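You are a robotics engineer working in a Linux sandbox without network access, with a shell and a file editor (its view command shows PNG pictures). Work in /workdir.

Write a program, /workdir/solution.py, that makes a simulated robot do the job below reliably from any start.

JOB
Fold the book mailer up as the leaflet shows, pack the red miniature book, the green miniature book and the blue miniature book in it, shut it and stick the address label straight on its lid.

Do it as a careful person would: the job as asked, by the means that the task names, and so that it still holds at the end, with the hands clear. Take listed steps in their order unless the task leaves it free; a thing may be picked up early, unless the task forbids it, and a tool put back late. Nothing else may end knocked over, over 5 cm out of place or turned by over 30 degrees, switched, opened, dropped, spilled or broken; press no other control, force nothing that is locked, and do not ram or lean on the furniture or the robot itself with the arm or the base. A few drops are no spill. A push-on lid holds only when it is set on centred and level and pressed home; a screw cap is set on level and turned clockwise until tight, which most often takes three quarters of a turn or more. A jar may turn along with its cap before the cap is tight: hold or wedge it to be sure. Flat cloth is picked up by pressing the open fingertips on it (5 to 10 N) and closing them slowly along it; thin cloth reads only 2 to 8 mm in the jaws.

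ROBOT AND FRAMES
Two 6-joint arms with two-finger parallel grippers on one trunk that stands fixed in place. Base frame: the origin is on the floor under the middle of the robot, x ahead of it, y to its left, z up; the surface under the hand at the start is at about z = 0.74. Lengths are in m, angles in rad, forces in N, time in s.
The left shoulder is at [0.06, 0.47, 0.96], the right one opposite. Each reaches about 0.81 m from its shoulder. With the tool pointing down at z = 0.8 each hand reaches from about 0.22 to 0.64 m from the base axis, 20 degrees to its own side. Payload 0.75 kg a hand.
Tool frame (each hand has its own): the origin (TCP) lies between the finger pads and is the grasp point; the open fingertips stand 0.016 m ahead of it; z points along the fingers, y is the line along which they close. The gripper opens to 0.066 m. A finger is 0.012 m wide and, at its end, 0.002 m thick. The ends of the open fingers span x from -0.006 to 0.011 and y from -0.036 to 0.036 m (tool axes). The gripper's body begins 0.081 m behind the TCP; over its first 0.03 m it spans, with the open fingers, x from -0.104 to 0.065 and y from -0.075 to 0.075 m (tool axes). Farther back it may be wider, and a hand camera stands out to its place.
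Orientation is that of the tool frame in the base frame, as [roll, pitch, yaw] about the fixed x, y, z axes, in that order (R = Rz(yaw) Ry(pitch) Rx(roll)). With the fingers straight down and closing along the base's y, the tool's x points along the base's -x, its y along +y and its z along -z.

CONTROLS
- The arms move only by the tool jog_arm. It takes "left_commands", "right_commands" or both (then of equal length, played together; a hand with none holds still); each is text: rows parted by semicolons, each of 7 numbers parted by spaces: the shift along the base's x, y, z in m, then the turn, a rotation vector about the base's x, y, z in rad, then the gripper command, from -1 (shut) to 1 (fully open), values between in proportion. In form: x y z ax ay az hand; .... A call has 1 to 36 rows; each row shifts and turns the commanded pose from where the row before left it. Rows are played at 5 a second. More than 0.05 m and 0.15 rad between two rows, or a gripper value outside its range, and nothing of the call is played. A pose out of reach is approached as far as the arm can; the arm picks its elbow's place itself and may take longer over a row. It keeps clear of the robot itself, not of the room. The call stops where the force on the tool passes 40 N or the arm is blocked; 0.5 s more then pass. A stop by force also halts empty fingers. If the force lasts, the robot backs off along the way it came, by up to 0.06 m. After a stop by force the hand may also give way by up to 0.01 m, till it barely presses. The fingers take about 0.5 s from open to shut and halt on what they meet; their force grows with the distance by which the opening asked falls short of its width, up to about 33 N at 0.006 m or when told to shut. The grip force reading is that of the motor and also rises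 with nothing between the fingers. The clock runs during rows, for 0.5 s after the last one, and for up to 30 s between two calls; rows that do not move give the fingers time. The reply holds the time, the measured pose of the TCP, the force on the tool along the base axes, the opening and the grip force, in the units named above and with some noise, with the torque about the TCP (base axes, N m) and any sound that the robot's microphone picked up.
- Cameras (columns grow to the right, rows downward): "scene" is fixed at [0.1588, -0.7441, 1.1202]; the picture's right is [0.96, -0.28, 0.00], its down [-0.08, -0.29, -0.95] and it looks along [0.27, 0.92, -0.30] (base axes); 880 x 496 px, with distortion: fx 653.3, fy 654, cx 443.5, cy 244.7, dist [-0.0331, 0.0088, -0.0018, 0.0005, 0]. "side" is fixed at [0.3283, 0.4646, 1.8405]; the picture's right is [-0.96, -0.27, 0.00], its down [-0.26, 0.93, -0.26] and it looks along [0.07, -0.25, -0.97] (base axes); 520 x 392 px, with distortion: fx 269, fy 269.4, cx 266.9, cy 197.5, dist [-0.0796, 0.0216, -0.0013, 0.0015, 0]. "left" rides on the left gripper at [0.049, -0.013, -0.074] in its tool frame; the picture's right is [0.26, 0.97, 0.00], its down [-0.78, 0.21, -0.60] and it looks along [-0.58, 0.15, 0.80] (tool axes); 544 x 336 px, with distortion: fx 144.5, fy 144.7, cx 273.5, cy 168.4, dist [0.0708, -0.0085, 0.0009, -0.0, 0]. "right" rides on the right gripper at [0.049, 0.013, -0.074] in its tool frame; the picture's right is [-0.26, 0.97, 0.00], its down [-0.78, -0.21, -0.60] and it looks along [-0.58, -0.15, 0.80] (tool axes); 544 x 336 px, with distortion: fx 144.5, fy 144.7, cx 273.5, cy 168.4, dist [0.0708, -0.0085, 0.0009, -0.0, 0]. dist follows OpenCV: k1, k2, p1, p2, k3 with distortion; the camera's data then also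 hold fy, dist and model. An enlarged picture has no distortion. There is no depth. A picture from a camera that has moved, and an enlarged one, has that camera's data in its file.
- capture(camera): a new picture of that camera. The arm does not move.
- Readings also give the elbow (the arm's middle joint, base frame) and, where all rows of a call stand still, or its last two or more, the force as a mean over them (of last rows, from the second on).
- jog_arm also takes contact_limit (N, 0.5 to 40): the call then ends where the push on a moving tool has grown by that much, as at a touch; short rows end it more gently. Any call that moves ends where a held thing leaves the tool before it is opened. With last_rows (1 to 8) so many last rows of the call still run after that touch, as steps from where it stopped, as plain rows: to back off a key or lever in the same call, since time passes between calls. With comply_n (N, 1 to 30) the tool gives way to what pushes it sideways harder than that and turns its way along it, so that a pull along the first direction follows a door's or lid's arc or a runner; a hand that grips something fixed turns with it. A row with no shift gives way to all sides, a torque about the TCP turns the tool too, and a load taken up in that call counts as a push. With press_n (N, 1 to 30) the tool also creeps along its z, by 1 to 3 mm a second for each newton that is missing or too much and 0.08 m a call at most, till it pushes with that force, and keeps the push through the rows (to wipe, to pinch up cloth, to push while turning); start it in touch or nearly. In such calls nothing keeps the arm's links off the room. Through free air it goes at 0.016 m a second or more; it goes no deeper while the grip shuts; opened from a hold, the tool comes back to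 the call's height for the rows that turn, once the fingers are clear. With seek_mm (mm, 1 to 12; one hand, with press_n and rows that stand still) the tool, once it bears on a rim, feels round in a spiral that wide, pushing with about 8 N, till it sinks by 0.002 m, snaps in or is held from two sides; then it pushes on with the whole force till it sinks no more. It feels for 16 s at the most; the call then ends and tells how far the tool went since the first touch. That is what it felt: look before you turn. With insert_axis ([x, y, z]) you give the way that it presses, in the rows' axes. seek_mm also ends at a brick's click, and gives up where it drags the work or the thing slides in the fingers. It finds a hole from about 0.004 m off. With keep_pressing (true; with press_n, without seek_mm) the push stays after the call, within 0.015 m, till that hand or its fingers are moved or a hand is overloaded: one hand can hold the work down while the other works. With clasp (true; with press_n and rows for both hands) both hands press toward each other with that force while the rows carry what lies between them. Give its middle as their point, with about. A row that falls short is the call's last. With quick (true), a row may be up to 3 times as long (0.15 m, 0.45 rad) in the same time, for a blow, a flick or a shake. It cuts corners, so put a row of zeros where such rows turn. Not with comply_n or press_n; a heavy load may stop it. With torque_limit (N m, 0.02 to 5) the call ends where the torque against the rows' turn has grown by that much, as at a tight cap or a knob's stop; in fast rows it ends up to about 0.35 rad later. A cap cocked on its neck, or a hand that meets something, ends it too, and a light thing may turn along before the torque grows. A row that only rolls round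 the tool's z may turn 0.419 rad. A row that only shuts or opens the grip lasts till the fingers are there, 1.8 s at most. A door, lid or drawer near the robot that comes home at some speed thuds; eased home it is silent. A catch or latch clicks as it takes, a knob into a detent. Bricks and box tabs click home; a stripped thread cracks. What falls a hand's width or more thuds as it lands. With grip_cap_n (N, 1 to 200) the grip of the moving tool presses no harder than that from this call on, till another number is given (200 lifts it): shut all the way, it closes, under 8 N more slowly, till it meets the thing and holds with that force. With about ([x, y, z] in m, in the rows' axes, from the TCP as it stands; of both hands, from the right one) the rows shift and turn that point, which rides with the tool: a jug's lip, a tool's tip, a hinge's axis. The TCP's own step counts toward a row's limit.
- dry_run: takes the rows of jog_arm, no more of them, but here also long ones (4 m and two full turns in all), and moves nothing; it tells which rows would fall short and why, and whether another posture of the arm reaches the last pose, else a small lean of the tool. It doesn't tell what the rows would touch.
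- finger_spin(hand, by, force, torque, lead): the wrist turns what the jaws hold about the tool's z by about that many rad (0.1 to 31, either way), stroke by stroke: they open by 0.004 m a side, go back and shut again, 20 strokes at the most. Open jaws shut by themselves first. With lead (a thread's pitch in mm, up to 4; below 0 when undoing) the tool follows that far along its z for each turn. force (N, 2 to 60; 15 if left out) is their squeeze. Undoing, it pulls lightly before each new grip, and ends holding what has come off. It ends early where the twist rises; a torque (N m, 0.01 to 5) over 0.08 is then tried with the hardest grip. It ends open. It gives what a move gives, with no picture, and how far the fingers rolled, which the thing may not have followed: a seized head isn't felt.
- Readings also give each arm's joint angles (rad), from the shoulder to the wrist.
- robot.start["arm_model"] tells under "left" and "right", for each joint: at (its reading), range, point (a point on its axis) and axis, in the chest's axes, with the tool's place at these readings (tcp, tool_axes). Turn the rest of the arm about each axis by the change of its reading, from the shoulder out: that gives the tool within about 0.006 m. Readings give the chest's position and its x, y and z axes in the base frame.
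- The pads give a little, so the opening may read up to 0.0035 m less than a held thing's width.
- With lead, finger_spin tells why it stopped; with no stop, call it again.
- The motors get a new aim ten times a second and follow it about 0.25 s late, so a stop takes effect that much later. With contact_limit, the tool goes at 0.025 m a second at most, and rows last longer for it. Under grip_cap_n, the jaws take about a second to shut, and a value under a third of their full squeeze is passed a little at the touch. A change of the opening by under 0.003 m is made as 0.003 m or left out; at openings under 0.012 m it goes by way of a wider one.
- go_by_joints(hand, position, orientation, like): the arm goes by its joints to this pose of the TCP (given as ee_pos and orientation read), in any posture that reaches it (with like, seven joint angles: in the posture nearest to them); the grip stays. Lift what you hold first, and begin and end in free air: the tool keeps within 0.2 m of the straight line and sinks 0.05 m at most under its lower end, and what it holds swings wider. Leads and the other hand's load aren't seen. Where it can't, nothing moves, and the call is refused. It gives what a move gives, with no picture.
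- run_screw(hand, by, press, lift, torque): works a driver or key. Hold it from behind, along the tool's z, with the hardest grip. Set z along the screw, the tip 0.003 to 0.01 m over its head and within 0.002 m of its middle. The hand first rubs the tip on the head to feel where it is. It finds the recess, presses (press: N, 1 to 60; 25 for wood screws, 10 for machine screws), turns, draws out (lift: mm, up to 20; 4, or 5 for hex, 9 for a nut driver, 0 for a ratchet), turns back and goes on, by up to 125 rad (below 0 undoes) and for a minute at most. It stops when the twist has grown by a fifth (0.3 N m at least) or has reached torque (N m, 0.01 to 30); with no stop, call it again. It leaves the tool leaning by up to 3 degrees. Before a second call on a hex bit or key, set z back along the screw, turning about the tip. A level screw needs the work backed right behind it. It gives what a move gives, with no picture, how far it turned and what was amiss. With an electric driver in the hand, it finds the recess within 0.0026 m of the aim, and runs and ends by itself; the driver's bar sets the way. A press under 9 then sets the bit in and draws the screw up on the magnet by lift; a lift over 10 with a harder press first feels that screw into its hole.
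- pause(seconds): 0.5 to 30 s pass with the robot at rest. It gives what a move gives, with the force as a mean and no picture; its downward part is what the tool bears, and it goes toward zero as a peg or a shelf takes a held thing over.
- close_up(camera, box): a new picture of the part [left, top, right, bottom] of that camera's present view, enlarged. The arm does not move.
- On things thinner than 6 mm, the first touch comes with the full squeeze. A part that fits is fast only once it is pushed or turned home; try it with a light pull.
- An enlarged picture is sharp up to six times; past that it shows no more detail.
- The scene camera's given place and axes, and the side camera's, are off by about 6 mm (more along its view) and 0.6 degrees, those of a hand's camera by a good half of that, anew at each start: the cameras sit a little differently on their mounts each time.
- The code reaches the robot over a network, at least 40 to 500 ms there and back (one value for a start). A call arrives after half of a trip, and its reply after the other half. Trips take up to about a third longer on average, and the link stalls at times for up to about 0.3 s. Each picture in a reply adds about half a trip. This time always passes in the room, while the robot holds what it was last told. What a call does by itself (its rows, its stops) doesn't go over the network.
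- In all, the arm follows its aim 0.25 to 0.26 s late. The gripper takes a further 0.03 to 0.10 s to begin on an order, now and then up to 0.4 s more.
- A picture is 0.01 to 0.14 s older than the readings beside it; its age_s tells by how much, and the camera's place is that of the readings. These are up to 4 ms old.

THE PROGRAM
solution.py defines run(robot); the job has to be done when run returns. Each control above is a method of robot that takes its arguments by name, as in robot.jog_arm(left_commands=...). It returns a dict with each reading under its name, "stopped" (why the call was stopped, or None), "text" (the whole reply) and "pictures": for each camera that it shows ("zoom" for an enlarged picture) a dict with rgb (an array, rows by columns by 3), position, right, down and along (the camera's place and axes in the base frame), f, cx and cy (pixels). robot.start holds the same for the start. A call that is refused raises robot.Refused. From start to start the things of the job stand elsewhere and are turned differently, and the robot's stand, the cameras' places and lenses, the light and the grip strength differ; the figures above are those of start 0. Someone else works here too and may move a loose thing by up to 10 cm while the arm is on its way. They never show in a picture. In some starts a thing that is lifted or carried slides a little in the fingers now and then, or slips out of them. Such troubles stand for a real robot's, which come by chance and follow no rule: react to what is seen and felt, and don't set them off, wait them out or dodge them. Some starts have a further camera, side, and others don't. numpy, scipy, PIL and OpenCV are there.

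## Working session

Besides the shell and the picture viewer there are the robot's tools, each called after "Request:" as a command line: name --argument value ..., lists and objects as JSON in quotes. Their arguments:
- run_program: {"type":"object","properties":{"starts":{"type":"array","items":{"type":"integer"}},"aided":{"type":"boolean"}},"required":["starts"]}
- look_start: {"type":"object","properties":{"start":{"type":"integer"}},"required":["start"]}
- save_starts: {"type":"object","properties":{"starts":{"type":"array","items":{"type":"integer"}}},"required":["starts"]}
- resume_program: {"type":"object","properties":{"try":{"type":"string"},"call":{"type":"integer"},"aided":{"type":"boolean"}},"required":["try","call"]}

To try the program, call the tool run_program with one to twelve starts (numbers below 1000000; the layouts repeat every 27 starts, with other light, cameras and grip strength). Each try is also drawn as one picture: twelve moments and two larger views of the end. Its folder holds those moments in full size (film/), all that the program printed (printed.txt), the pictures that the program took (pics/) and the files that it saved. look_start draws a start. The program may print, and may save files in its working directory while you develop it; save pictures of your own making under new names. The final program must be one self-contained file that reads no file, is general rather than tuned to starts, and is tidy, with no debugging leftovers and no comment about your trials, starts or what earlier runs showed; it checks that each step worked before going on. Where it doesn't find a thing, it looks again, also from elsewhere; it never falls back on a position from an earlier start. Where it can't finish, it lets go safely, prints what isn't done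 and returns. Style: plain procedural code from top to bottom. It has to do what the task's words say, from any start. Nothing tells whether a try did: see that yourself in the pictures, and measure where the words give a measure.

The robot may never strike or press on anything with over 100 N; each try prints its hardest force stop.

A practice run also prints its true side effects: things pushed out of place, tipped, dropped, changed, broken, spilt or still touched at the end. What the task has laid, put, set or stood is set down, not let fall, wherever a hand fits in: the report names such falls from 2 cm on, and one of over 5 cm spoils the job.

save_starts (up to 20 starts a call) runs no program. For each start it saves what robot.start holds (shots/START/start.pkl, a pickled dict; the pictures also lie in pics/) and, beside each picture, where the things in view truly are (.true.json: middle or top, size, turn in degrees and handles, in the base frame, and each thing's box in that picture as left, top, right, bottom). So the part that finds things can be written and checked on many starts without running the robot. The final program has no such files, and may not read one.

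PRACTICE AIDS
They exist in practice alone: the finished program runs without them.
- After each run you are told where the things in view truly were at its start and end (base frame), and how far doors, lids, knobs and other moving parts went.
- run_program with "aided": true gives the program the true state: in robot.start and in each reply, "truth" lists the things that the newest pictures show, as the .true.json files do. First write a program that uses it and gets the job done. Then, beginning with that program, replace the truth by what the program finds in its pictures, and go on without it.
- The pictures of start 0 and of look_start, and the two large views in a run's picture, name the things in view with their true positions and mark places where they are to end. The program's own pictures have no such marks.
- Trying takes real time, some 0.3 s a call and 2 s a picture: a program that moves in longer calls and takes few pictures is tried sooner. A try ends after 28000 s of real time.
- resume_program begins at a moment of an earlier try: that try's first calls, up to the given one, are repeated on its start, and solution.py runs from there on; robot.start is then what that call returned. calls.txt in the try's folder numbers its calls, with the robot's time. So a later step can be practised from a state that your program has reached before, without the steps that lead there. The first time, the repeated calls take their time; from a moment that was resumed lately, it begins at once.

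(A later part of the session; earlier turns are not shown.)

```bash
cd /workdir && cat dev/k_side.py dev/l_pack.py
```

```text
# ---------------------------------------------------------------- the ears and the side walls

OUTER = lower_finger(pointing(180, 30, 90))
INNER = -lower_finger(pointing(180, 10, -90))


def on_wing(hand, angle, gap=0, back=0):
    """The pose that takes a wing of the upright lid between the fingers, or so many mm short of it."""
    R, t = panel_frames({**S['folds'], 'right wing': angle})['right wing']
    return drawn_back(pose(hand, R @ [120, 165, 0] + t / MM + 1.5 * UP, facing(R @ (-0.5, -0.87, 0), -R[:, 2]), gap), back)


def bend_stances(hand):
    return pinch_stances(OTHER[hand]) + [(hand, on_wing(hand, *x)) for x in [(0, 44, 60), (0,), (-40,), (-17, 36, 60)]]


def bend_wing(hand):
    """Bend a wing backward, so that the side flap does not catch it."""
    bring(bend_stances, [hand])
    steady_front(OTHER[hand])
    go({hand: on_wing(hand, 5, 44, 60)}, True)
    confirm()
    move(hand, on_wing(hand, 5, 44, 60), *[on_wing(hand, 5, gap) for gap in (44, 20, 0, 0, 0)], speed=0.08)
    if jaws(hand) < 1.2:
        raise Trouble('the wing is not between the fingers')
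    move(hand, *[on_wing(hand, *x) for x in [(-10,), (-25,), (-40,), (-40,), (-28,), (-17, 8), (-17, 36), (-17, 36), (-17, 36, 60)]], speed=0.08)
    expect({hand + ' wing': -17})
    park(hand)
    locate('back')


def round_flap(hand, way, crease, height, u, out, gap):
    """The pose with one fingertip so far along from a flap's crease and so far out from the mailer's middle."""
    lean = np.interp(u, [-10, 38], [58 + 2 * way, 48]) - max(0, 35 - height) / 5
    return pose(hand, (crease + u, way * out, height), facing(pointing(180, lean)[:, 2], (0, -1, 0)), gap, way)


def flap_path(hand, way, wall, crease, height, length, angle, dip=0):
    """Poses that come up to an upright flap, sweep it round its crease, pinch it flat on its wall, and let go.

    A sweep that dips so many mm at first spares a wall that is not held."""
    def at(u, out, gap, above=0):
        return round_flap(hand, way, crease, height + above, u, out, gap)

    radius, bent = length - 13, np.radians(min(angle, 0))
    outside = wall + 27 - 0.75 * length * np.sin(bent)
    sweep = [at(4 + radius * np.cos(a), wall - radius * np.sin(a), np.interp(a, [0, 1.4], [12, 66]), np.interp(a, [0.8, 1.7], [-dip, 0]))
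             for a in np.linspace(bent, 2.1, 10)]
    pinch = [at(-14, 25, 36)] + [at(-14, min(49.5, 54 - gap), gap) for gap in (20, 10, 0, 0, 0)]
    release = [at(-12, 52.5 - gap, gap) for gap in (20, 40, length + 9, length + 9)]
    return at(length + 21, outside + 2, 12, 35), [at(length * np.cos(bent) - 9, outside, 12, -dip)] + sweep, pinch, release + [drawn_back(release[-1], 85)]


def pinch_flap(hand, path):
    go({hand: path()[0]}, True)
    confirm()
    start, sweep, pinch, release = path()
    move(hand, start, *sweep, speed=0.08)
    move(hand, *pinch, speed=0.06)
    move(hand, *release, speed=0.08)


def path_stances(hand, path):
    start, sweep, pinch, release = path
    return [(hand, target) for target in (start, *sweep[::3], pinch[-1], release[-1])]


def ear_path(hand, wall):
    return flap_path(hand, 1 if wall == 'back' else -1, swung('back', fold(wall), (0, 86, 0))[0][1], 100, 35, 47,
                     fold('%s %s ear' % (hand, wall)), 22 * (wall == 'back'))


def on_inner(raised, bend, d):
    """Place (u, height) on the outside of the inner wall, d mm from its crease."""
    R, t = panel_frames({'right outer': raised, 'right top': min(bend, 90), 'right inner': max(0, bend - 90)})['right inner']
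    return (R @ [173.1 + d, 0, -2] + t / MM + 1.5 * UP)[[0, 2]]


def under_flap(hand, u, height, lean=30):
    return pose(hand, (u, -28, height), pointing(180, lean, 90), 66, OUTER)


def raise_stances(hand):
    return pinch_stances(OTHER[hand]) + [(hand, under_flap(hand, *x)) for x in [
        (248, 90), (248, 5), (216, 5), on_inner(50, 0, 36), (*on_inner(90, 75, 36), 45), (175, 125)]]


def ear_stances(hand):
    return raise_stances(hand) + path_stances(hand, ear_path(hand, 'back')) + path_stances(hand, ear_path(hand, 'front'))


def fold_ear(hand, wall):
    """Fold an ear of the front or back wall in."""
    ear = '%s %s ear' % (hand, wall)
    bring(ear_stances, [hand])
    steady_front(OTHER[hand])
    S['swept'].add(ear)
    pinch_flap(hand, lambda: ear_path(hand, wall))
    expect({ear: 100, wall: max(fold(wall), 84)})
    park(hand)
    locate(ear, 'back')


def raise_flap(hand):
    """Lift the mailer to get a finger under a side flap, stand that up and break its upper crease."""
    holder = OTHER[hand]
    bring(raise_stances, [hand])
    steady_front(holder)
    go({hand: under_flap(hand, 248, 90)})
    confirm()
    move(holder, on_front(holder), on_front(holder, 60, v=-48.5), speed=0.06)
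    move(hand, *[under_flap(hand, *x) for x in [(248, 10), (240, 5), (216, 5)]], speed=0.08)
    move(holder, on_front(holder), on_front(holder, force=10), speed=0.06)
    move(hand, *[under_flap(hand, *on_inner(a, 0, np.interp(a, [10, 40], [42, 36]))) for a in range(10, 91, 10)],
         *[under_flap(hand, *on_inner(90, bend, 36), 30 + bend / 5) for bend in (20, 40, 60, 78)], speed=0.08)
    move(hand, *[under_flap(hand, *x) for x in [(*on_inner(90, 40, 40), 33), (140, 112), (175, 125)]], speed=0.1)
    expect({hand + ' outer': 50, hand + ' top': 26})
    park(hand)
    locate(hand + ' outer', hand + ' wing')


def astride(hand, height, gap, force=0, u=100, lean=0.5):
    """The pose that takes a side wall between the fingers."""
    return pose(hand, (u, -22, height), pointing(180, lean, -90), gap, push=(0, 0, -force))


def behind_flap(hand, u, height, lean, gap):
    return pose(hand, (u, -22, height), pointing(180, lean, -90 + np.interp(u, [70, 190], [0, 15]) * (height > 70)), gap, INNER)


def rolling(hand, bend, d):
    """The pose with one finger on the inner wall as it is rolled down, and the other backing the outer wall."""
    lean = np.interp(bend, [70, 110, 145], [24, 17, -3])
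    u, height = on_inner(90, bend, d)
    backing = np.interp(bend, [60, 85, 108, 125], [132, 128, 109, 105])
    return behind_flap(hand, u, height, lean, max(13, (backing - u) / np.cos(np.radians(lean))))


def looks_closed(hand):
    return fold(hand + ' outer') > 78 and fold(hand + ' top') + fold(hand + ' inner') > 155


def wall_closed(hand):
    """Whether a side wall looks closed, after it has clicked or has been pressed home twice."""
    return S['pressed'][hand] >= 2 and looks_closed(hand)


def way_to_roll(hand):
    """Poses that stand the side flap up and roll it; one that is rolled already is taken by its outer wall."""
    roll = [rolling(hand, *x) for x in [(35, 20), (60, 20), (85, 26), (108, 36), (125, 44), (140, 48), (150, 48), (158, 46)]]
    if looks_closed(hand):
        return [astride(hand, height, 30) for height in (118, 75, 40, 20)]
    if fold(hand + ' inner') > 35:
        return [pose(hand, (u, -22, height), pointing(180, 24, -90), 66, -INNER) for u, height in [(170, 115), (165, 46), (135, 48), (112, 52)]] + roll[3:]
    return [behind_flap(hand, *x) for x in [(195, 135, 8, 10), (192, 80, 8, 10), (140, 86, 12, 24)]] + roll


def roll_stances(hand):
    return pinch_stances(OTHER[hand]) + [(hand, target) for target in (
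        *way_to_roll(hand), astride(hand, 6, 0), astride(hand, 17, 0, lean=-3), astride(hand, 118, 26))]


def squeeze_wall(hand):
    """Squeeze the side wall shut low down; rolling the hand meanwhile lifts the tab along the floor to its slot."""
    for _ in range(4):
        middle = 104.5 - jaws(hand) / 2
        limit_grip(hand, 8)
        move(hand, *[astride(hand, 17, 0, 6, middle, -3)] * 3, astride(hand, 17, 0, 0, middle, -3))
        middle = 104.5 - jaws(hand) / 2
        limit_grip(hand, FULL_GRIP)
        move(hand, *[astride(hand, 17 + 2 * f, 0, 0, middle + f * (100 - middle), -3 + 10 * f) for f in (0.2, 0.4, 0.6, 0.8, 1, 1, 1)])
        print('   squeezed %.1f' % jaws(hand))  # DEV
        if jaws(hand) < 11:
            break
    move(hand, *[astride(hand, 19, 0)] * 3)


def roll_flap(hand):
    """Roll the inner wall down over the ears, stroke its tab into the slot and press the wall home from above."""
    holder = OTHER[hand]
    bring(roll_stances, [hand])
    steady_front(holder)
    go({hand: way_to_roll(hand)[0]})
    confirm()
    way, clicks = way_to_roll(hand), S['clicks']
    move(hand, *way[:3], speed=0.08)
    move(hand, *way[3:], speed=0.04)
    expect({hand + ' ' + name: 90 for name in ('outer', 'top', 'inner', 'back ear', 'front ear')})
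    squeeze_wall(hand)
    for force in (8, 12, 16, 16):
        if S['clicks'] > clicks:
            break
        print('   stroke', force)  # DEV
        limit_grip(hand, 4)
        press(hand, *[astride(hand, 26, 0)] * 2, speed=0.03)
        limit_grip(hand, force)
        press(hand, *[astride(hand, 26, 0)] * 2, astride(hand, 24, 0, 0.8 * force), astride(hand, 8, 0, 1.25 * force), speed=0.02)
    limit_grip(hand, 8)
    press(hand, *[astride(hand, 15, 0)] * 2)
    u = np.clip(tip(hand)[0], 95, 105)
    limit_grip(hand, FULL_GRIP)
    press(hand, *[astride(hand, 15, 26, u=u)] * 3)
    move(hand, astride(hand, 17, 26, u=u), astride(hand, 78, 26, u=u), speed=0.1)
    move(hand, *[astride(hand, 78, 1, u=u)] * 2, astride(hand, 70, 1, u=u), speed=0.06)
    settle([hand], tries=1)
    press(hand, astride(hand, 66, 1, 2, u), astride(hand, 65, 1, 17, u), speed=0.06)
    print('   top pressed', u, tip(hand))  # DEV
    clicked = S['clicks'] > clicks
    S['pressed'][hand] += 1 + clicked
    unload(hand, rise=40)
    expect({'back': 90, 'lid': 0})
    park(*HANDS)
    locate('back', *[hand + ' outer'] * (not clicked))


# ---------------------------------------------------------------- packing the books

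PACKING_LEAN = 18
SLOTS = {'red': 59, 'green': -59, 'blue': 0}
BOOK_VIEWS = [(0.36, 0.44, 8), (0.48, 0.46, 20), (0.30, 0.56, 0), (0.42, 0.28, 20)]


def comfortable(hand, p, R):
    """Whether a tool pose lies well within the arm's reach, and clear of the robot's stand."""
    try:
        q = posture(hand, p, R)
    except Trouble:
        return False
    if (to_thing(p + HAND_BALLS[:, :3] @ R.T, ROBOT_STAND) - HAND_BALLS[:, 3]).min() < 11 * MM:
        return False
    return np.linalg.norm(p - 0.2 * R[:, 2] - S['model'][hand]['point'][1]) < 0.585 and q[4] > 0.2 and abs(q[5]) < 2.98


def lies_inside(place):
    return to_thing(np.r_[place[:2], TABLE], dict(place=S['box'], size=np.array([0.17, 0.07, 0.01]))) < 0


def across_mailer(place):
    """A place's u and v on the mailer, in mm."""
    return (place - S['box'])[:2] @ about_z(S['box'][2])[:2, :2] / MM


def book_top(place):
    """The height of a book's top, by what it lies on."""
    if lies_inside(place):
        return TABLE + 2 * HALF + BOOK[2] * MM
    on_board = 'board' not in S['things'] or to_thing(np.r_[place[:2], TABLE], S['things']['board']) < 0
    return TABLE + BOARD_HEIGHT * on_board + BOOK[2] * MM


def note_book(colour, place):
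    S['things'][colour] = dict(place=place, size=np.r_[BOOK[:2] * MM, book_top(place) - TABLE])


def see_book(pics, colour, middle, reach):
    """Look for a book in pictures and note where it lies; False if it is not seen."""
    place = middle
    for within in (reach, 0.02):
        place = find_rectangle(pics, colour, BOOK[:2], level(book_top(place)), place[:2], within)
        if place is None:
            return False
    note_book(colour, place)
    return True


def find_books(wanted):
    """Look over the table, from several places if need be, till the wanted books are found."""
    pics = []
    for hand, (x, y, lean) in [('left', view) for view in BOOK_VIEWS] + [('right', (0.36, -0.1, 15)), ('left', (0.3, 0.12, 0))]:
        if hand == 'right' or y < 0.2:
            park(OTHER[hand])
        go({hand: (np.array([x, y, 1.0]), pointing(0, lean), OPEN)})
        pics.append(look(hand))
        if len(pics) > 1:
            wanted = [colour for colour in wanted if not see_book(pics, colour, np.array([0.48, 0.25]), np.array([0.32, 0.5]))]
        if not wanted:
            return
    raise Trouble('the %s book was not found' % wanted[0])


def note_board():
    """The board that the books lie on in a row."""
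    middles = np.array([S['things'][colour]['place'][:2] for colour in COLOURS])
    along = np.linalg.svd(middles - middles.mean(0))[2][0]
    S['things']['board'] = dict(place=np.r_[middles.mean(0), np.arctan2(along[1], along[0])], size=np.array([0.32, 0.12, BOARD_HEIGHT]))


def book_grip(top, yaw):
    """A hand and its tool's axes across a book, as near as the arm allows to those that it is packed with."""
    ways = [(abs(lean - PACKING_LEAN) + 1.2 * abs(skew) + 2 * abs(tilt), end, lean, skew, tilt) for end in (90, -90)
            for lean in (18, 24, 12, 6, 0) for skew in (0, 5, -5, 10, -10) for tilt in (0, 5, -5)]
    for hand in HANDS:
        for _, end, lean, skew, tilt in sorted(ways):
            azimuth = np.degrees(yaw) + end + skew
            R = turn(about_z(np.radians(azimuth))[:, 0] * np.radians(tilt)) @ pointing(azimuth, lean, 180)
            if all(comfortable(hand, top + height * MM * UP - R @ TIP, R) for height in (-10, 60)):
                return hand, R
    raise Trouble('a book is out of reach')


def take_book(colour, depth):
    """Pick a book up across its width, with the fingertips so many mm below its top; returns the hand."""
    def at(height, gap=OPEN):
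        return top + height * MM * UP - R @ TIP, R, gap, FREE

    seen_by = None
    for _ in range(6):
        place = S['things'][colour]['place']
        top = np.r_[place[:2], book_top(place)]
        hand, R = book_grip(top, place[2])
        if hand == seen_by and np.linalg.norm(aimed(hand)[0] - at(60)[0]) + 0.05 * np.linalg.norm(turn_of(R @ aimed(hand)[1].T)) < 20 * MM:
            break
        park(*[other for other in HANDS if other != hand])
        go({hand: at(60)})
        seen_by = hand if see_book([look(hand)], colour, place, 0.13) else find_books([colour])
    else:
        raise Trouble('the %s book cannot be made out' % colour)
    del S['things'][colour]
    move(hand, at(8), speed=0.1)
    settle([hand])
    move(hand, at(-depth), speed=0.04)
    settle([hand], tries=1)
    limit_grip(hand, 22)
    S['held'][hand] = at(-depth, 0)
    move(hand, *[at(-depth, 0)] * 5, at(15, 0), speed=0.05)
    move(hand, at(45, 0), speed=0.15)
    S['load'][hand] = np.array([[*(R.T @ (about_z(place[2]) @ [x, y, depth - 8]) + TIP / MM), 13] for x in (-17, 17) for y in (-29, 0, 29)]) * MM
    check_book(hand)
    return hand


def check_book(hand):
    print('   grip %.1f' % jaws(hand))  # DEV
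    if not 45 < jaws(hand) < 59:
        del S['held'][hand]
        raise Trouble('the book is not in the hand')


def in_mailer(hand, u, height, gap, force=0, v=2):
    """A pose in the open mailer; u counts to the right for either hand."""
    return pose(hand, (u * SIDE[hand], v, height), pointing(90, PACKING_LEAN, 180), gap, push=(0, 0, -force))


def pack_stances(hand):
    return [(hand, in_mailer(hand, u, height, 54)) for u in (-32, 32) for height in (10, 100)] + [
        (hand, in_mailer(hand, u, 100, 66, v=-22)) for u in (-20, 20)]


def lay_book(hand, u, height, gap):
    """Lower the held book into the mailer till the fingertips are at a height, and let go of it."""
    for _ in range(3):
        go({hand: in_mailer(hand, u, 100, 0)})
        check_book(hand)
        if locate(untouched=True) < 10 * MM:
            break
    move(hand, in_mailer(hand, u, 100, 0), in_mailer(hand, u, height + 20, 0), speed=0.08)
    settle([hand])
    move(hand, in_mailer(hand, u, height, 0), speed=0.04)
    del S['held'][hand]
    S['load'][hand] = NO_LOAD
    move(hand, *[in_mailer(hand, u, height, gap)] * 4, in_mailer(hand, u, 32, gap), speed=0.06)
    limit_grip(hand, FULL_GRIP)


def push_book(hand, start, end, v):
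    """Push a book along the mailer's floor with the shut fingers."""
    def behind(u, height, spare=0):
        return in_mailer(hand, side * (u - BOOK[0] / 2 - 6 - spare), height, 0, v=np.clip(v + 5 - side, -1, 12))

    side, start, end = np.sign(end), start * np.sign(end), abs(end)
    move(hand, behind(start, 85, 10), behind(start, 32, 10), behind(start, 10, 10), speed=0.08)
    settle([hand], tries=1)
    follow(hand, lambda u: behind(u, 10), start - 8, end, speed=0.03)
    move(hand, behind(end, 12, 6), behind(end, 30, 10), speed=0.08)


def look_in(hand, colour, u):
    """Look down into the mailer for a book near u: its u and v in mm, and how far it reaches to either side."""
    move(hand, in_mailer(hand, u / 3, 85, S['grip'][hand] / MM), in_mailer(hand, u / 3, 100, 66, v=-22), speed=0.15)
    locate(untouched=True)
    o, B = box_frame()
    pics, top = [look(hand)], level(book_top(S['box']))
    place = find_rectangle(pics, colour, BOOK[:2], top, (o + u * MM * B[:, 0])[:2], 0.04, S['box'][2] + np.radians(np.arange(-24, 25, 4)))
    if place is None:
        place = find_rectangle(pics, colour, BOOK[:2], top, o[:2], 0.08, ANY_TURN)
    if place is None or not lies_inside(place):
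        raise Trouble('the %s book is not in the mailer' % colour)
    u, v = across_mailer(place)
    skew = place[2] - S['box'][2]
    print('   book', colour, np.round([u, v, (np.degrees(skew) + 90) % 180 - 90], 1), true_books())  # DEV
    return u, v, np.abs([np.cos(skew), np.sin(skew)]) @ BOOK[:2] / 2


def pack_book(colour):
    """Lay a book on the mailer's floor: the first two are pushed to the ends, the last goes between them."""
    slot = SLOTS[colour]
    if colour not in S['things']:
        find_books([colour])
    hand, inside = 'left', lies_inside(S['things'][colour]['place'])
    if inside:
        u = across_mailer(S['things'].pop(colour)['place'])[0]
    else:
        u = np.sign(slot) * 28 if slot else np.clip(np.mean(list(S['packed'].values())), -6, 6)
    bring(pack_stances, [hand])
    park(OTHER[hand])
    if hand in S['pinch']:
        let_go(hand)
    if inside:
        go({hand: in_mailer(hand, 0, 100, 66)})
    else:
        hand = take_book(colour, 10 if slot else 7)
        lay_book(hand, u, *((8, 61) if slot else (18, 58)))
    u, v, half = look_in(hand, colour, u)
    aim = slot
    for _ in range(3 if slot else 0):
        short = min(abs(slot), 88 - half) - u * np.sign(slot)
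        if short < 2 or half > 38:
            break
        aim = slot if abs(u) < 45 else aim + np.sign(slot) * short
        push_book(hand, u, aim, v)
        u, v, half = look_in(hand, colour, slot)
    S['packed'][colour] = u - np.sign(slot) * half
```

```bash
cd /workdir && cat dev/m_shut.py dev/y_run.py dev/z_dev.py
```

```text
# ---------------------------------------------------------------- shutting the mailer


def on_top(name, lid, tuck, u, beyond, off=0.0):
    """A point (u, v, height) on the outside of the lid or the tuck, so many mm beyond the crease between them."""
    R, t = panel_frames({'back': 90, 'lid': lid, 'tuck': tuck})[name]
    return R @ [u, 214.3 + beyond, -2 - off] + t / MM + 1.5 * UP


def wing_path(hand):
    return flap_path(hand, 1, on_top('lid', fold('lid'), 0, 0, -50)[1], 92, 114, 54, fold(hand + ' wing'))


def wing_stances(hand):
    return pinch_stances(OTHER[hand]) + path_stances(hand, wing_path(hand))


def fold_wing(hand):
    """Fold a wing of the lid right over, so that it stays in."""
    bring(wing_stances, [hand])
    steady_front(OTHER[hand])
    pinch_flap(hand, lambda: wing_path(hand))
    expect({hand + ' wing': 102})
    park(hand, OTHER[hand])
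    locate(hand + ' wing', 'lid')


def round_wing(hand, d, gap):
    return pose(hand, on_top('lid', fold('lid'), 0, 92, -42, -d), pointing(100, 42, 180), gap)


def set_wing(hand):
    """Take the wing loosely between the fingers, so that it stands square to the lid."""
    go({hand: round_wing(hand, 85, 44)}, True)
    confirm()
    move(hand, round_wing(hand, 85, 44), round_wing(hand, 40, 44), speed=0.06)
    settle([hand])
    move(hand, *[round_wing(hand, 40, gap) for gap in (20, 5, 5, 5, 5, 20, 30, 30)], round_wing(hand, 85, 30), speed=0.08)
    expect({hand + ' wing': 90})


def on_wall(hand, height, force=0, u=98.5):
    return pose(hand, (u, -5, height), pointing(180, 43, 90), push=(0, 0, -force))


def press_wall(hand):
    """Hold the mailer down by the top of a side wall, clear of the lid."""
    go({hand: on_wall(hand, 95)}, True)
    confirm()
    for u in (98.5, 96, 101):
        move(hand, on_wall(hand, 85, u=u), on_wall(hand, 70, u=u), speed=0.06)
        settle([hand])
        press(hand, on_wall(hand, 66, 3, u), on_wall(hand, 66, 12, u), speed=0.04)
        print('   on wall', tip(hand))  # DEV
        if tip(hand)[2] > 61:
            return
        let_go(hand, 0, 30)
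    raise Trouble('the finger slips off the side wall')


def round_tuck(hand, lid, tuck, gap=0, d=27):
    r = turn([np.radians(lid + tuck), 0, 0])
    along = r @ pointing(180, np.interp(lid + tuck, [0, 40], [16, 5]))[:, 2]
    return pose(hand, on_top('tuck', lid, tuck, 25, d, -2), facing(along, r @ (0, -1, 0)), gap)


def crease_tuck(hand):
    """Take the tuck between the fingers from above and turn it over toward the robot."""
    go({hand: round_tuck(hand, fold('lid'), fold('tuck'), 36, 80)}, True)
    confirm()
    lid, tuck = fold('lid'), fold('tuck')
    move(hand, round_tuck(hand, lid, tuck, 36, 80), *[round_tuck(hand, lid, tuck, gap) for gap in (36, 15, 0, 0, 0)], speed=0.08)
    if jaws(hand) < 1.2:
        raise Trouble('the tuck is not between the fingers')
    move(hand, *[round_tuck(hand, lid + f * (-12 - lid), tuck + f * (106 - tuck)) for f in np.linspace(0.1, 1, 10)], speed=0.08)
    print('   tuck turned %.1f' % jaws(hand))  # DEV
    S['swept'].add('tuck')
    expect({'lid': 0, 'tuck': TUCK_REST})
    move(hand, *[round_tuck(hand, *x) for x in [(-8, 90), (-4, 70), (0, 53, 8), (0, 53, 30), (0, 53, 30), (0, 53, 30, 80)]], speed=0.08)
    park(hand)
    if locate('lid') > 10 * MM:
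        raise Trouble('the mailer has slid away')


def tipped(lean):
    """Tool axes that close from front to back, with the fingers leaning so many degrees toward the lid's hinge."""
    return facing(turn([np.radians(lean), 0, 0]) @ pointing(180, 14 - 0.4 * lean)[:, 2], (0, -1, 0))


def over_lid(hand, lid, gap, back, lean=0.0, force=0, off=0):
    """The pose with the far finger on the lid, so far back from the tuck's crease."""
    return pose(hand, on_top('lid', lid, 0, 20, -back, off), tipped(lean), gap, -1, (0, 0, -force))


def lid_pinched(hand, lid, tuck=123):
    """The pose that pinches lid and tuck together at their crease, so that the tuck points in behind the front wall."""
    lean = max(np.interp(lid, [20, 62], [0, 26]), fold('lid') - 16)
    slope = np.radians(lid - lean)
    corner = np.radians(180 - tuck) - slope
    d = np.interp(lid, [10, 54, 70], [30, 27, 21])
    back = d * np.cos(corner) / np.cos(slope)
    return over_lid(hand, lid, back * np.sin(slope) + d * np.sin(corner) + 3, back, lean)


def over_tuck(hand, tuck):
    """The pose with the near finger on the tuck and the far one well behind the lid."""
    point, axes = on_top('tuck', fold('lid'), tuck, 20, 32), tipped(max(0, fold('lid') - 16))
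    return pose(hand, point, axes, (point - on_top('lid', fold('lid'), 0, 20, -25)) @ axes[:, 1] + 13, 1)


def press_lid(hand):
    """Press the lid's front edge down."""
    move(hand, over_lid(hand, 78, 66, 30, 6, 2), over_lid(hand, 90, 66, 28, 6, 3), speed=0.04)
    press(hand, *[over_lid(hand, 90, 66, 28, 6, 14)] * 2)
    print('   lid pressed', tip(hand, -1))  # DEV
    S['pressed']['lid'] += 1
    expect({'lid': 90, 'tuck': 90})


def shut_lid(hand):
    """Fold the tuck down, lead it in behind the front wall and press the lid home."""
    go({hand: drawn_back(over_tuck(hand, 25), 15)}, True)
    confirm('lid')
    move(hand, drawn_back(over_tuck(hand, 25), 15), *[over_tuck(hand, tuck) for tuck in range(25, 120, 15)], speed=0.04)
    first = 10 + 0.83 * fold('lid')
    corner = lid_pinched(hand, first)
    move(hand, *[corner] * 2, speed=0.03)
    ahead = creep(hand, [corner] * 3)
    print('   corner', tip(hand) - tip_of(hand, corner), ahead / MM)  # DEV
    if lag(hand, corner) @ corner[1][:, 2] > 7 * MM:
        raise Trouble('the fingers do not get round the tuck')
    ahead = creep(hand, [lid_pinched(hand, lid) for lid in (20, 30, 38, 45, 50, 55, 60, 66, 72) if lid > first], ahead)
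    print('   led in', tip(hand) - tip_of(hand, lid_pinched(hand, 72)), ahead / MM)  # DEV
    opening = [over_lid(hand, *x) for x in [(73, 37, 33, 21, 2), (75, 44, 33, 13, 2), (76, 44, 33, 12, 2), (77, 54, 32, 8, 2)]]
    press(hand, *[(p + ahead * part, *rest) for (p, *rest), part in zip(opening, (0.8, 0.5, 0.3, 0))], spin=0.25)
    press_lid(hand)


def lid_stances(hand):
    holder = OTHER[hand]
    stances = [(holder, on_wall(holder, 66)), (holder, on_wall(holder, 95))] + [(hand, target) for target in (
        drawn_back(over_tuck(hand, 25), 15), lid_pinched(hand, 50), lid_pinched(hand, 75), over_lid(hand, 90, 66, 28, 6))]
    if fold('lid') < 20:
        stances += label_stances('right') + [(each, round_wing(each, d, 44)) for each in HANDS for d in (40, 85)] + [
            (hand, round_tuck(hand, *x)) for x in [(0, 0, 36, 80), (-6, 53), (-12, 106), (0, 53, 30, 80)]]
    return stances


def close_lid():
    """Square the wings, fold the tuck and shut the lid, while one hand holds the mailer down."""
    hand = bring(lid_stances, HANDS)
    holder, upright = OTHER[hand], fold('lid') < 20
    park(*HANDS)
    if upright:
        set_wing(holder)
    press_wall(holder)
    if 'tuck' not in S['swept']:
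        crease_tuck(hand)
    if upright:
        set_wing(hand)
    S['pressed']['lid'] = 0
    shut_lid(hand)
    let_go(holder, 0, 50)
    unload(hand, rise=50)
    park(*HANDS)
    locate('lid')


def home_stances(hand):
    return [(hand, over_lid(hand, lid, 66, 30, 6)) for lid in (55, 90)]


def press_home():
    """Press a nearly shut lid once more."""
    hand = bring(home_stances, HANDS)
    park(*HANDS)
    go({hand: over_lid(hand, 55, 66, 30, 6)})
    confirm()
    press_lid(hand)
    unload(hand, rise=50)
    park(*HANDS)
    locate('lid')


# ---------------------------------------------------------------- the job

TRIES = 4


def next_step():
    """What is to be done next, by how the mailer was last seen: a name, a function and its arguments."""
    if not any(fold(hand + part) > 25 for hand in HANDS for part in (' back ear', ' front ear', ' outer')):
        if fold('back') < 22:
            return 'raise the back wall', raise_back
        if fold('front') < 60:
            return 'raise the front wall', raise_front
        if fold('back') < 58:
            return 'crease the back wall', crease_back
    for hand in HANDS:
        if wall_closed(hand):
            continue
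        if fold(hand + ' outer') > 40 or fold(hand + ' inner') > 35:
            return 'roll the %s wall in' % hand, roll_flap, hand
        if -6 < fold(hand + ' wing') < 30:
            return 'bend the %s wing back' % hand, bend_wing, hand
        for wall in ('back', 'front'):
            if fold('%s %s ear' % (hand, wall)) < 78:
                return 'fold the %s %s ear in' % (hand, wall), fold_ear, hand, wall
        return 'raise the %s wall' % hand, raise_flap, hand
    for colour in COLOURS:
        if colour not in S['packed']:
            return 'pack the %s book' % colour, pack_book, colour
    for hand in HANDS:
        if fold('lid') < 20 and fold(hand + ' wing') < 80:
            return 'fold the %s wing in' % hand, fold_wing, hand
    if fold('lid') < 60:
        return 'shut the lid', close_lid
    if fold('lid') < (84 if S['pressed']['lid'] < 2 else 79):
        return 'press the lid home', press_home
    if not S['labelled']:
        return 'stick the label on', stick_label
    return None


def put_back(hand):
    """Set what a hand carries down where it was taken from."""
    if hand in S['held']:
        p, R, gap, _ = S['held'].pop(hand)
        P, Q = aimed(hand)[:2]
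        move(hand, (np.r_[P[:2], max(P[2], TABLE + 0.11)], Q, gap, FREE), speed=0.06)
        go({hand: (p + 45 * MM * UP, R)})
        press(hand, (p, R, gap, FREE))


def back_off(hand):
    """From wherever a hand is: set its load down, open it a little if it pinches, draw it back, and wait beside the mailer."""
    pinching = jaws(hand) > 1.2 and S['grip'][hand] < (jaws(hand) + 2) * MM or hand in S['held']
    gap = min(jaws(hand) + 22, OPEN / MM) if pinching else S['grip'][hand] / MM
    for action in (lambda: put_back(hand), lambda: let_go(hand, gap, 0), lambda: limit_grip(hand, FULL_GRIP), lambda: withdraw(hand, 60),
                   lambda: S['load'].update({hand: NO_LOAD}), lambda: S['pinch'].pop(hand, None), lambda: park(hand)):
        try:
            action()
        except (Trouble, S['robot'].Refused) as trouble:
            print('the %s hand, backing off: %s' % (hand, trouble))


def stand_back():
    """Take both hands off the work, the one that holds it down last."""
    for hand in sorted(HANDS, key=lambda hand: (hand in S['pinch'], np.linalg.norm(S['push'][hand]))):
        if np.linalg.norm(parked(hand)[0] - aimed(hand)[0]) > 25 * MM:
            back_off(hand)


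def look_afresh():
    """Find the mailer's place and every crease that may have changed, from higher up and with all cameras if need be."""
    sides = [hand + part for hand in HANDS if not wall_closed(hand) for part in (' outer', ' back ear', ' front ear')]
    loose = ['base'] + ['back', 'front'] * (len(sides) == 6) + (sides or ['lid', 'left wing', 'right wing'])
    for height in (230, 200):
        try:
            return locate(*loose)
        except Trouble:
            go({hand: pose(hand, (230, -20, height), pointing(180, 15), 66) for hand in HANDS})
            S['box'], S['folds'] = search_mailer(views_of(S['lens']), S['box'], S['folds'], loose)[:2]
    return locate(*loose)


def start_job(robot):
    start_arms(robot)
    start_cameras(robot.start)
    S.update(things={}, folds={}, swept=set(), packed={}, pressed=dict(left=0, right=0, lid=0), labelled=False)
    survey()
    set_gauge()  # DEV
    S['nearest'] = S['box'][0] - 0.05
    find_label()
    find_books(COLOURS)
    note_board()


def work():
    """Do step after step, each a few times if need be, till the job is done."""
    tries = {}
    while next_step():
        name, step, *arguments = next_step()
        tries[name] = tries.get(name, 0) + 1
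        if tries[name] > TRIES:
            raise Trouble('could not ' + name)
        announce(name, tries[name])  # DEV
        try:
            step(*arguments)
        except (Trouble, S['robot'].Refused) as trouble:
            print('trying to %s: %s' % (name, trouble))
            stand_back()
            look_afresh()

import pickle, base64, time, zlib
np.set_printoptions(precision=1, suppress=True, linewidth=200)
NCALL = [0]; MOCK = False; CHEAT = True; STOP = None; LOG = []; CLICKS = []
_print = print
def print(*a, **k):
    if MOCK: return _print(*a, **k)
    with open('out.txt', 'a') as f: _print(*a, file=f, **k)
TRACE = []
_play = play
def play(tracks, **options):
    import traceback
    why = _play(tracks, **options)
    f = [x for x in traceback.extract_stack() if 'solution' in x.filename and x.name not in ('go', 'move', 'press', 'settle', 'follow', 'play', '<lambda>', 'unload', 'let_go', 'withdraw', 'limit_grip')][-1]
    if why: print('   STOP', NCALL[0], '%s:%d' % (f.name, f.lineno), why[:32], {h: len(r) for h, r in tracks.items()}, *[(h[0], tip(h).round().astype(int).tolist(), S['reply'][h + '_wrist_force'], np.degrees(S['q'][h]).round().astype(int).tolist()) for h in HANDS if h + ' hand' in why])
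    if TRACE:
        S['truth'] = []; n = NCALL[0]
        for c in TRACE: look(c) if c in S['lens'] else seek(c)
        box, folds = true_state(); o, B = box_frame(); d = B.T @ (box_frame(box)[0] - o) * 1000
        print('  %d %s:%d' % (n, f.name, f.lineno), 'box %.0f,%.0f,%.0f' % (d[0], d[1], np.degrees(box[2] - S['box'][2])), short({k: v for k, v in folds.items() if not ONLY or k in ONLY or k.split()[0] in ONLY and 'wing' not in k}),
              *['| %s %s g%.1f F%s' % (h[0], tip(h).round().astype(int).tolist(), jaws(h), (own_side(h)[1].T @ S['reply'][h + '_wrist_force']).round().astype(int).tolist()) for h in tracks])
    return why
ONLY = []
class Counted:
    def __init__(self, robot): self.r = robot; self.start = robot.start; self.Refused = robot.Refused
    def __getattr__(self, name):
        f = getattr(self.r, name)
        def call(**kw):
            NCALL[0] += 1
            out = f(**kw)
            if out.get('truth') is not None and name in ('capture', 'close_up'): S['truth'] = S.get('truth', []) + out['truth']
            t = [l[:120] for l in out['text'].split('\n') if l and not re.match(r'(clock|left_|right_|chest|stops so far|stopped|\w+ joints allow)', l)]
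            if t and name not in ('capture', 'close_up'): print('   TEXT', NCALL[0], t)
            return out
        return call
def slim(S): return {k: ({n: {a: (b if a != 'rgb' else np.broadcast_to(np.uint8(0), b.shape).shape) for a, b in l.items() if a not in ('card', 'redness', 'light')} for n, l in v.items()} if k == 'lens' else v)
                     for k, v in S.items() if k not in ('robot', 'sights', 'reply', 'truth')}
def unslim():
    for l in S['lens'].values(): l['rgb'] = np.zeros(l['rgb'], 'u1')
def checkpoint(name):
    d = slim(S); d['ncall'] = NCALL[0]
    pickle.dump(d, open('ck_%s.pkl' % name, 'wb'))
def begin(robot):
    robot = Counted(robot)
    if STATE:
        states = [pickle.loads(zlib.decompress(base64.b64decode(x))) for x in STATE]
        def off(d):
            if robot.start.get('pictures'): return min(abs(p['cx'] - l['cx']) + abs(p['f'] - l['f']) for p in robot.start['pictures'].values() for l in d['lens'].values())
            return np.linalg.norm(d['read']['left'][0] - robot.start['left_ee_pos']) + np.linalg.norm(d['read']['right'][0] - robot.start['right_ee_pos'])
        S.update(min(states, key=off) if len(states) > 1 else states[0]); S['robot'] = robot; NCALL[0] = S['ncall']; unslim(); S.setdefault('swept', set(PANELS)); S['pressed'].setdefault('lid', 0)
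        S['reply'] = robot.start
        if 'left_finger_gap' not in robot.start: S['reply'] = {h + '_finger_gap': S['grip'][h] for h in HANDS}; S['reply']['clock'] = 0
    return robot
def announce(name, n):
    print('>> %s%s [%d, %ds]' % (name, '' if n == 1 else ' #%d' % n, NCALL[0], S['reply'].get('clock', 0)), where())
    if not MOCK: checkpoint('%03d' % NCALL[0])
    if STOP and STOP(name, n): raise SystemExit
def where(): return '%d,%d,%d %s' % (*(S['box'] * [1000, 1000, 57.296]).round(), short({k: v for k, v in S['folds'].items() if not (k.split()[0] in HANDS and wall_closed(k.split()[0]) and 'wing' not in k)}))
def short(f): return ' '.join('%s%.0f' % (abbr(k), v) for k, v in sorted(f.items()) if abs(v) > 4)
LOCAL = {'front': (0, -82.9), 'back': (0, 83.1), 'lid': (0, 164.5), 'base': (0, 0), 'tuck': (0, 242)}
for _n, _s in SIDE.items(): LOCAL.update({_n + ' outer': (135 * _s, 0), _n + ' top': (169.8 * _s, 0), _n + ' inner': (203.9 * _s, 0), _n + ' wing': (115.4 * _s, 164.3), _n + ' front ear': (122.5 * _s, -81.6), _n + ' back ear': (122.5 * _s, 81.6)})
def pname(t): return t['name'][12:].replace(' wall top', ' top').replace(' wall', '').replace('lid wing', 'wing').replace(' flap', '') or 'base'
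def mapped(c):
    a, b = S['gauge']; return box_frame(a)[0] + about_z(a[2] - b[2]) @ (np.array(c) - box_frame(b)[0])
def true_state():
    T = list({t['name']: t for t in S.get('truth', []) if t['name'].startswith('book mailer') and 'centre' in t and pname(t) in LOCAL}.values())
    f = dict(S['folds']); f.update({pname(t): t['now'] for t in T if 'now' in t})
    if len(T) < 3: print('   (no truth)'); return S['box'], f
    seen = [pname(t) for t in T]
    free = ['base'] + [k for k in PANELS if k != 'base' and (abs(f.get(k, 0) - 93) < 0.05 or k not in seen and any(PANELS[n]['parent'] == k for n in seen))]
    def res(x):
        F = panel_frames({**f, **dict(zip(free, x[3:]))}); o, B = box_frame(x[:3])
        return np.r_[np.concatenate([o + B @ (F[pname(t)][0] @ np.r_[LOCAL[pname(t)], 0] * MM + F[pname(t)][1]) - mapped(t['centre']) for t in T]), [(a - f.get(k, 0)) * 1e-5 for k, a in zip(free, x[3:])]]
    r = least_squares(res, np.r_[S['box'], [f.get(k, 0) for k in free]]); f.update(zip(free, r.x[3:]))
    if abs(f['base']) < 1: f['base'] = 0
    if np.abs(r.fun).max() > .004: print('   misfit %.0f' % (np.abs(r.fun).max() * 1000))
    return r.x[:3], f
def set_gauge():
    if not aided(): return
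    S['gauge'] = (S['box'], S['box']); S['truth'] = []; look('side' if 'side' in S['lens'] else 'scene'); S['gauge'] = (S['box'].copy(), true_state()[0])
def packed_pic(pic): return {k: (cv2.imencode('.png', v)[1] if k == 'rgb' else v) for k, v in pic.items() if k not in ('card', 'redness', 'light')}
def log(kind, pics, **more):
    import traceback
    with open('log.pkl', 'ab') as f:
        pickle.dump(dict(kind=kind, call=NCALL[0], pics=[packed_pic(p) for p in pics], box=S['box'], folds=dict(S['folds']), load=dict(S['load']), things=dict(S['things']),
                         caller='/'.join(x.name for x in traceback.extract_stack() if x.name not in ('log', 'report', 'locate', 'run', 'work', '<module>', 'snap') and 'solution' in x.filename),
                         others=[t for t in S.get('truth', []) if 'mailer' not in t['name']], **more), f)
def snap(*cams):
    if MOCK: return
    S['truth'] = []; pics = [look(c) for c in cams]; log('snap', pics)
    for t in {t['name']: t for t in S['truth'] if t['name'] == 'address label' and aided()}.values():
        o, B = own_side('right'); print('    label', B.T @ (mapped(t['centre']) - o) * 1000, round(t['yaw'] - np.degrees(S['gauge'][1][2] - S['gauge'][0][2] + S['box'][2]), 1), t['tilt'])
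_look = look; _locate = locate; _find_rectangle = find_rectangle
def locate(*loose, **more):
    if MOCK: return 0
    S['truth'] = []
    return _locate(*loose, **more)
def find_rectangle(pics, colour, size, z, middle, reach, *yaws):
    place = _find_rectangle(pics, colour, size, z, middle, reach, *yaws)
    if np.max(reach) > 0.03: log('find', pics, colour=colour, z=z(np.array(middle, float))[2], middle=middle, reach=reach, result=place)
    return place
def seen_names(): return {pname(t) for t in S.get('truth', []) if t['name'].startswith('book mailer') and 'centre' in t}
def seek(name):
    o, B = box_frame(); R, t = panel_frames(S['folds'])[name]; x = o + B @ (R @ np.r_[LOCAL[name], 0] * MM + t)
    for cam in ['side', name.split()[0] if name.split()[0] in HANDS else 'scene']:
        if name not in seen_names(): look(cam, x + 0.02 * np.r_[np.eye(3), -np.eye(3)])
def aided(): return bool(S['robot'].start.get('truth')) or bool(S.get('truth'))
def report(views, loose, fit):
    import traceback
    caller = '/'.join(x.name for x in traceback.extract_stack() if x.name not in ('report', 'locate', 'run', 'work', '<module>') and 'solution' in x.filename).replace('/confirm', '/c')
    moved = np.r_[about_z(S['box'][2])[:2, :2].T @ (fit[0] - S['box'])[:2] * 1000, np.degrees(fit[0][2] - S['box'][2])]
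    text = '    ~ %d %s m%s n%d s%.2f %s' % (NCALL[0], caller[-24:], moved.round().astype(int).tolist(), fit[2], fit[3], ' '.join('%s%.0f' % (abbr(k), fit[1][k]) for l in loose for k in (riders(l) if 'outer' in l else [l])))
    true = None
    if aided():
        if len(seen_names()) < 6: look('side' if 'side' in S['lens'] else 'scene')
        keep = S['folds']; S['folds'] = fit[1]; true = true_state(); S['folds'] = keep
        e = np.r_[about_z(true[0][2])[:2, :2].T @ (fit[0] - true[0])[:2] * 1000, np.degrees(fit[0][2] - true[0][2])]
        text += ' | e%s %s' % (e.round().astype(int).tolist(), ' '.join('%s=%.0f(%+.0f)' % (abbr(k), true[1][k], v - true[1][k]) for k, v in fit[1].items() if (k in seen_names() or k == 'base') and abs(v - true[1][k]) > (14 if k.split()[0] in HANDS and wall_closed(k.split()[0]) and 'wing' not in k else 6)))
    print(text.replace(', ', ','))
    log('locate', [v['pic'] for v in views], loose=loose, true=true, seen=seen_names(), fit=fit, pinch=dict(S['pinch']))
def abbr(k): return 'tilt' if k == 'base' else ''.join(w[0] for w in k.split()).upper()
def true_books():
    if MOCK or not aided(): return ''
    T = {tuple(np.round(t['centre'], 2)): t for t in S['truth'] if t['name'] == 'miniature book'}.values(); box = true_state()[0]; o, B = box_frame(box)
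    return [[*((mapped(t['centre']) - o) @ B * 1000).round().astype(int).tolist(), round((t['yaw'] - np.degrees(S['gauge'][1][2] - S['gauge'][0][2] + box[2]) + 90) % 180 - 90)] for t in T if np.linalg.norm(mapped(t['centre']) - o) < .12]
```

```bash
cd /workdir && cat tmp/stay1.txt; cat dev/n_label.py
```

```text
094_start48 4 slide 0 1.0 1.3 140 0.84
094_start48 6 slide 0 0.7 0.7 64 0.67
094_start48 8 lift_wing 0 1.6 1.5 78 0.97
094_start48 11 raise_back 1 1.9 1.7 182 0.96
094_start48 13 slide 0 1.2 0.8 42 0.37 | 70 1 78 41 0.35
094_start48 15 raise_front 0 0.9 1.3 205 0.78 | 40 1 47 205 0.78
094_start48 18 crease_back 1 2.0 1.7 53 0.42
094_start48 20 steady_front 0 1.4 1.4 220 0.69
094_start48 22 bend_wing 1 1.1 0.9 32 0.44
094_start48 25 pinch_flap 1 1.0 0.7 67 0.89
094_start48 27 pinch_flap 1 1.2 1.0 66 0.69
094_start48 29 raise_flap 1 0.9 0.9 136 0.87
094_start48 31 roll_flap 1 1.2 1.4 69 0.54
094_start48 33 steady_front 0 4.1 4.0 109 0.50 | 70 4 82 109 0.51
094_start48 35 pinch_flap 1 2.7 2.5 30 0.73
094_start48 37 pinch_flap 1 0.9 2.3 32 0.42
094_start48 39 raise_flap 1 1.1 1.0 73 0.85
094_start48 42 roll_flap 1 6.4 5.7 33 0.41
094_start48 48 lay_book 0 2.1 2.3 76 0.66
094_start48 49 look_in 0 1.6 2.0 117 0.61 | 70 2 87 117 0.61
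094_start48 51 look_in 0 2.3 2.2 128 0.59 | 70 1 97 128 0.60
094_start48 53 look_in 0 2.0 2.3 128 0.65 | 20 2 36 128 0.64
094_start48 59 lay_book 0 5.1 4.7 84 0.64 | 20 5 21 83 0.65
094_start48 60 look_in 0 4.8 4.6 117 0.61
094_start48 62 look_in 0 5.0 5.6 120 0.68
094_start48 64 look_in 0 4.3 4.3 123 0.62
094_start48 67 lay_book 0 5.0 4.8 73 0.50 | 100 5 113 73 0.50
094_start48 68 look_in 0 5.0 4.9 119 0.59
094_start48 70 steady_front 0 5.4 5.5 105 0.56
094_start48 71 pinch_flap 1 13.3 5.8 32 0.37


# ---------------------------------------------------------------- the label

LABEL_VIEWS = [(0.32, -0.30, 5), (0.26, -0.24, 0), (0.38, -0.38, 10), (0.42, -0.22, 15)]
LABEL_CORNER = np.array([21.0, -35.5])
LABEL_AT = np.array([8.0, 0.0])
LABEL_DROOP = 3.3
LABEL_TWIST = 1.5
LID_TOP = TABLE + 65 * MM


def see_label(pic, middle, reach):
    """Look for the label on its feeder and note where they are; False if it is not seen."""
    place = find_rectangle([pic], 'white', LABEL, level(TABLE + FEEDER_HEIGHT), middle, reach)
    if place is not None:
        body = place + np.r_[about_z(place[2])[:2, 1] * 43 * MM, 0]
        S['things'].update(label=dict(place=place, size=np.r_[LABEL * MM, FEEDER_HEIGHT]),
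                           feeder=dict(place=body, size=np.array([0.12, 0.118, FEEDER_HEIGHT])))
    return place is not None


def find_label():
    for x, y, lean in LABEL_VIEWS:
        go({'right': (np.array([x, y, 1.0]), pointing(0, lean), OPEN)})
        if see_label(look('right'), (0.36, -0.33), 0.2):
            return
    raise Trouble('the label was not found')


def label_grip(place):
    """The fingertips' place on the label's free corner, the tool's axes, and its heading relative to the label."""
    corner = np.r_[place[:2], TABLE + FEEDER_HEIGHT] + about_z(place[2]) @ np.r_[LABEL_CORNER, 0] * MM
    ways = [(1.5 * abs(heading - 176) + abs(pitch - 12), heading, pitch) for heading in range(152, 197, 3) for pitch in range(6, 37, 3)]
    for _, heading, pitch in sorted(ways):
        R = pointing(np.degrees(place[2]) + heading, 90 - pitch, 90)
        if all(comfortable('right', corner - R @ TIP + shift, R) for shift in (0 * UP, -45 * MM * R[:, 2], 60 * MM * UP)):
            return corner, R, heading
    raise Trouble('the label is out of reach')


def take_label():
    """Peel the label off its feeder by the free corner; returns the tool's heading relative to it."""
    def at(back=0, up=0, gap=24):
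        return corner - back * MM * R[:, 2] + up * MM * UP - R @ TIP, R, gap * MM, FREE

    if 'label' not in S['things']:
        find_label()
    place = S['things']['label']['place']
    go({'right': (np.r_[place[:2] - [0.02, 0], TABLE + 0.16], pointing(0, 0), OPEN)})
    if not see_label(look('right'), place[:2], 0.13):
        find_label()
    corner, R, heading = label_grip(S['things']['label']['place'])
    print('   label grip', heading, R[2, 2].round(2))  # DEV
    go({'right': at(45)}, True)
    move('right', at(), speed=0.04)
    settle(['right'])
    S['held']['right'] = at(gap=0)
    move('right', at(gap=8), *[at(gap=0)] * 3, at(0, 30, 0), speed=0.03)
    move('right', at(0, 60, 0), speed=0.08)
    del S['things']['label']
    return heading


def with_label(grip, height, gap=0, out=0):
    """The pose that holds the label over its place, or so far aside; the grip is a heading and a point on the label."""
    axes = pointing(grip[0], 76, 90)
    return pose('right', (*LABEL_AT + grip[1] + (out - 3, 1), height), axes, gap, lower_finger(axes))


def on_label(u, v, height, force=0):
    return pose('left', (-u, v, height), pointing(150, 28, 60), push=(0, 0, -force))


def dab(u, v, height, gap, force=0):
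    return pose('left', (-u, v, height), pointing(90, 14, 180), gap, push=(0, 0, -force))


def label_stances(hand):
    return [(hand, with_label((176, LABEL_CORNER), *x)) for x in [(125,), (84,), (84, 12, 45)]] + [('left', target) for target in (
        on_label(-40, 30, 120), on_label(3, 32, 65), dab(10, 35, 90, 40), dab(10, -33, 64, 40), dab(-10, 0, 150, 66))]


def label_over_lid(surface):
    """Look down for the label on a surface over the lid: its u and v in mm and its turn in degrees, or None."""
    yaws = S['box'][2] + np.radians(np.arange(-40, 41, 4))
    place = find_rectangle([look('left')], 'white', LABEL, surface, S['box'][:2], 0.05, yaws)
    print('   label seen', None if place is None else np.r_[across_mailer(place), np.degrees(place[2] - S['box'][2])])  # DEV
    snap('left')  # DEV
    return None if place is None else (across_mailer(place), np.degrees(place[2] - S['box'][2]))


def true_grip(grip):
    """Look how the label really sits in the fingers; returns that grip."""
    p, R = true_pose('right', S['q']['right'])
    corner, ahead = p + R @ TIP, unit(R[:, 2] * [1, 1, 0])
    tilt = turn(cross(ahead, R[:, 2]))

    def hanging(xy):
        along = (xy - corner[:2]) @ box_frame()[1][:2, 1]
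        return corner + np.concatenate([xy - corner[:2], -LABEL_DROOP * along[..., None] ** 2], -1) @ tilt.T

    seen = label_over_lid(hanging)
    if seen is None:
        raise Trouble('the label is not in the hand')
    middle, skew = seen
    return grip[0] - skew + LABEL_TWIST, (across_mailer(corner) - middle) @ about_z(np.radians(skew))[:2, :2]


def lay_label():
    """Lay the label on the lid, and hold its far end down while the fingers let go of it."""
    grip = take_label(), LABEL_CORNER
    S['load']['right'] = np.array([[-40, 0, 35, 45]]) * MM
    go({'right': with_label(grip, 125)})
    S['load']['right'] = NO_LOAD
    go({'left': dab(-10, 0, 160, 66)})
    confirm()
    move('right', with_label(grip, 105))
    settle(['right'])
    grip = true_grip(grip)
    print('   label held', grip)  # DEV
    go({'left': on_label(-40, 30, 120)})
    move('right', with_label(grip, 105))
    settle(['right'])
    move('right', with_label(grip, 84), speed=0.02)
    move('left', on_label(3, 32, 80), on_label(3, 32, 66), speed=0.05)
    del S['held']['right']
    press('left', on_label(3, 32, 65, 8), speed=0.05)
    move('right', *[with_label(grip, 84, 12)] * 3, with_label(grip, 84, 12, 40), speed=0.02)
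    unload('left', rise=40)


def label_on_lid():
    park('right')
    go({'left': dab(10, 0, 135, 66)})
    locate(untouched=True)
    return label_over_lid(level(LID_TOP))


def stick_label():
    """Lay the label on the lid, unless it lies there already, and press it on all over."""
    bring(label_stances, ['right'])
    if 'label' in S['things'] or not label_on_lid():
        park('left')
        lay_label()
    seen = label_on_lid()
    if seen is None:
        raise Trouble('the label is not on the lid')
    middle, skew = seen
    spots = [middle + about_z(np.radians(skew))[:2, 1] * v for v in np.linspace(35, -33, 6)]
    for gap in (38, 0):
        move('left', dab(*spots[0], 85, gap), speed=0.1)
        press('left', *[dab(*spot, height, gap, force) for spot in spots
                        for height, force in [(72, 0), (64, 0), (64, 10), (64, 10), (64, 0), (72, 0)]], speed=0.06)
        unload('left')
    seen = label_on_lid()
    if seen is None:
        raise Trouble('the label has not stayed on the lid')
    if abs(seen[1]) > 6:
        print('the label is stuck on %.0f degrees askew' % abs(seen[1]))
    S['labelled'] = True
    park(*HANDS)
    locate('lid')
```

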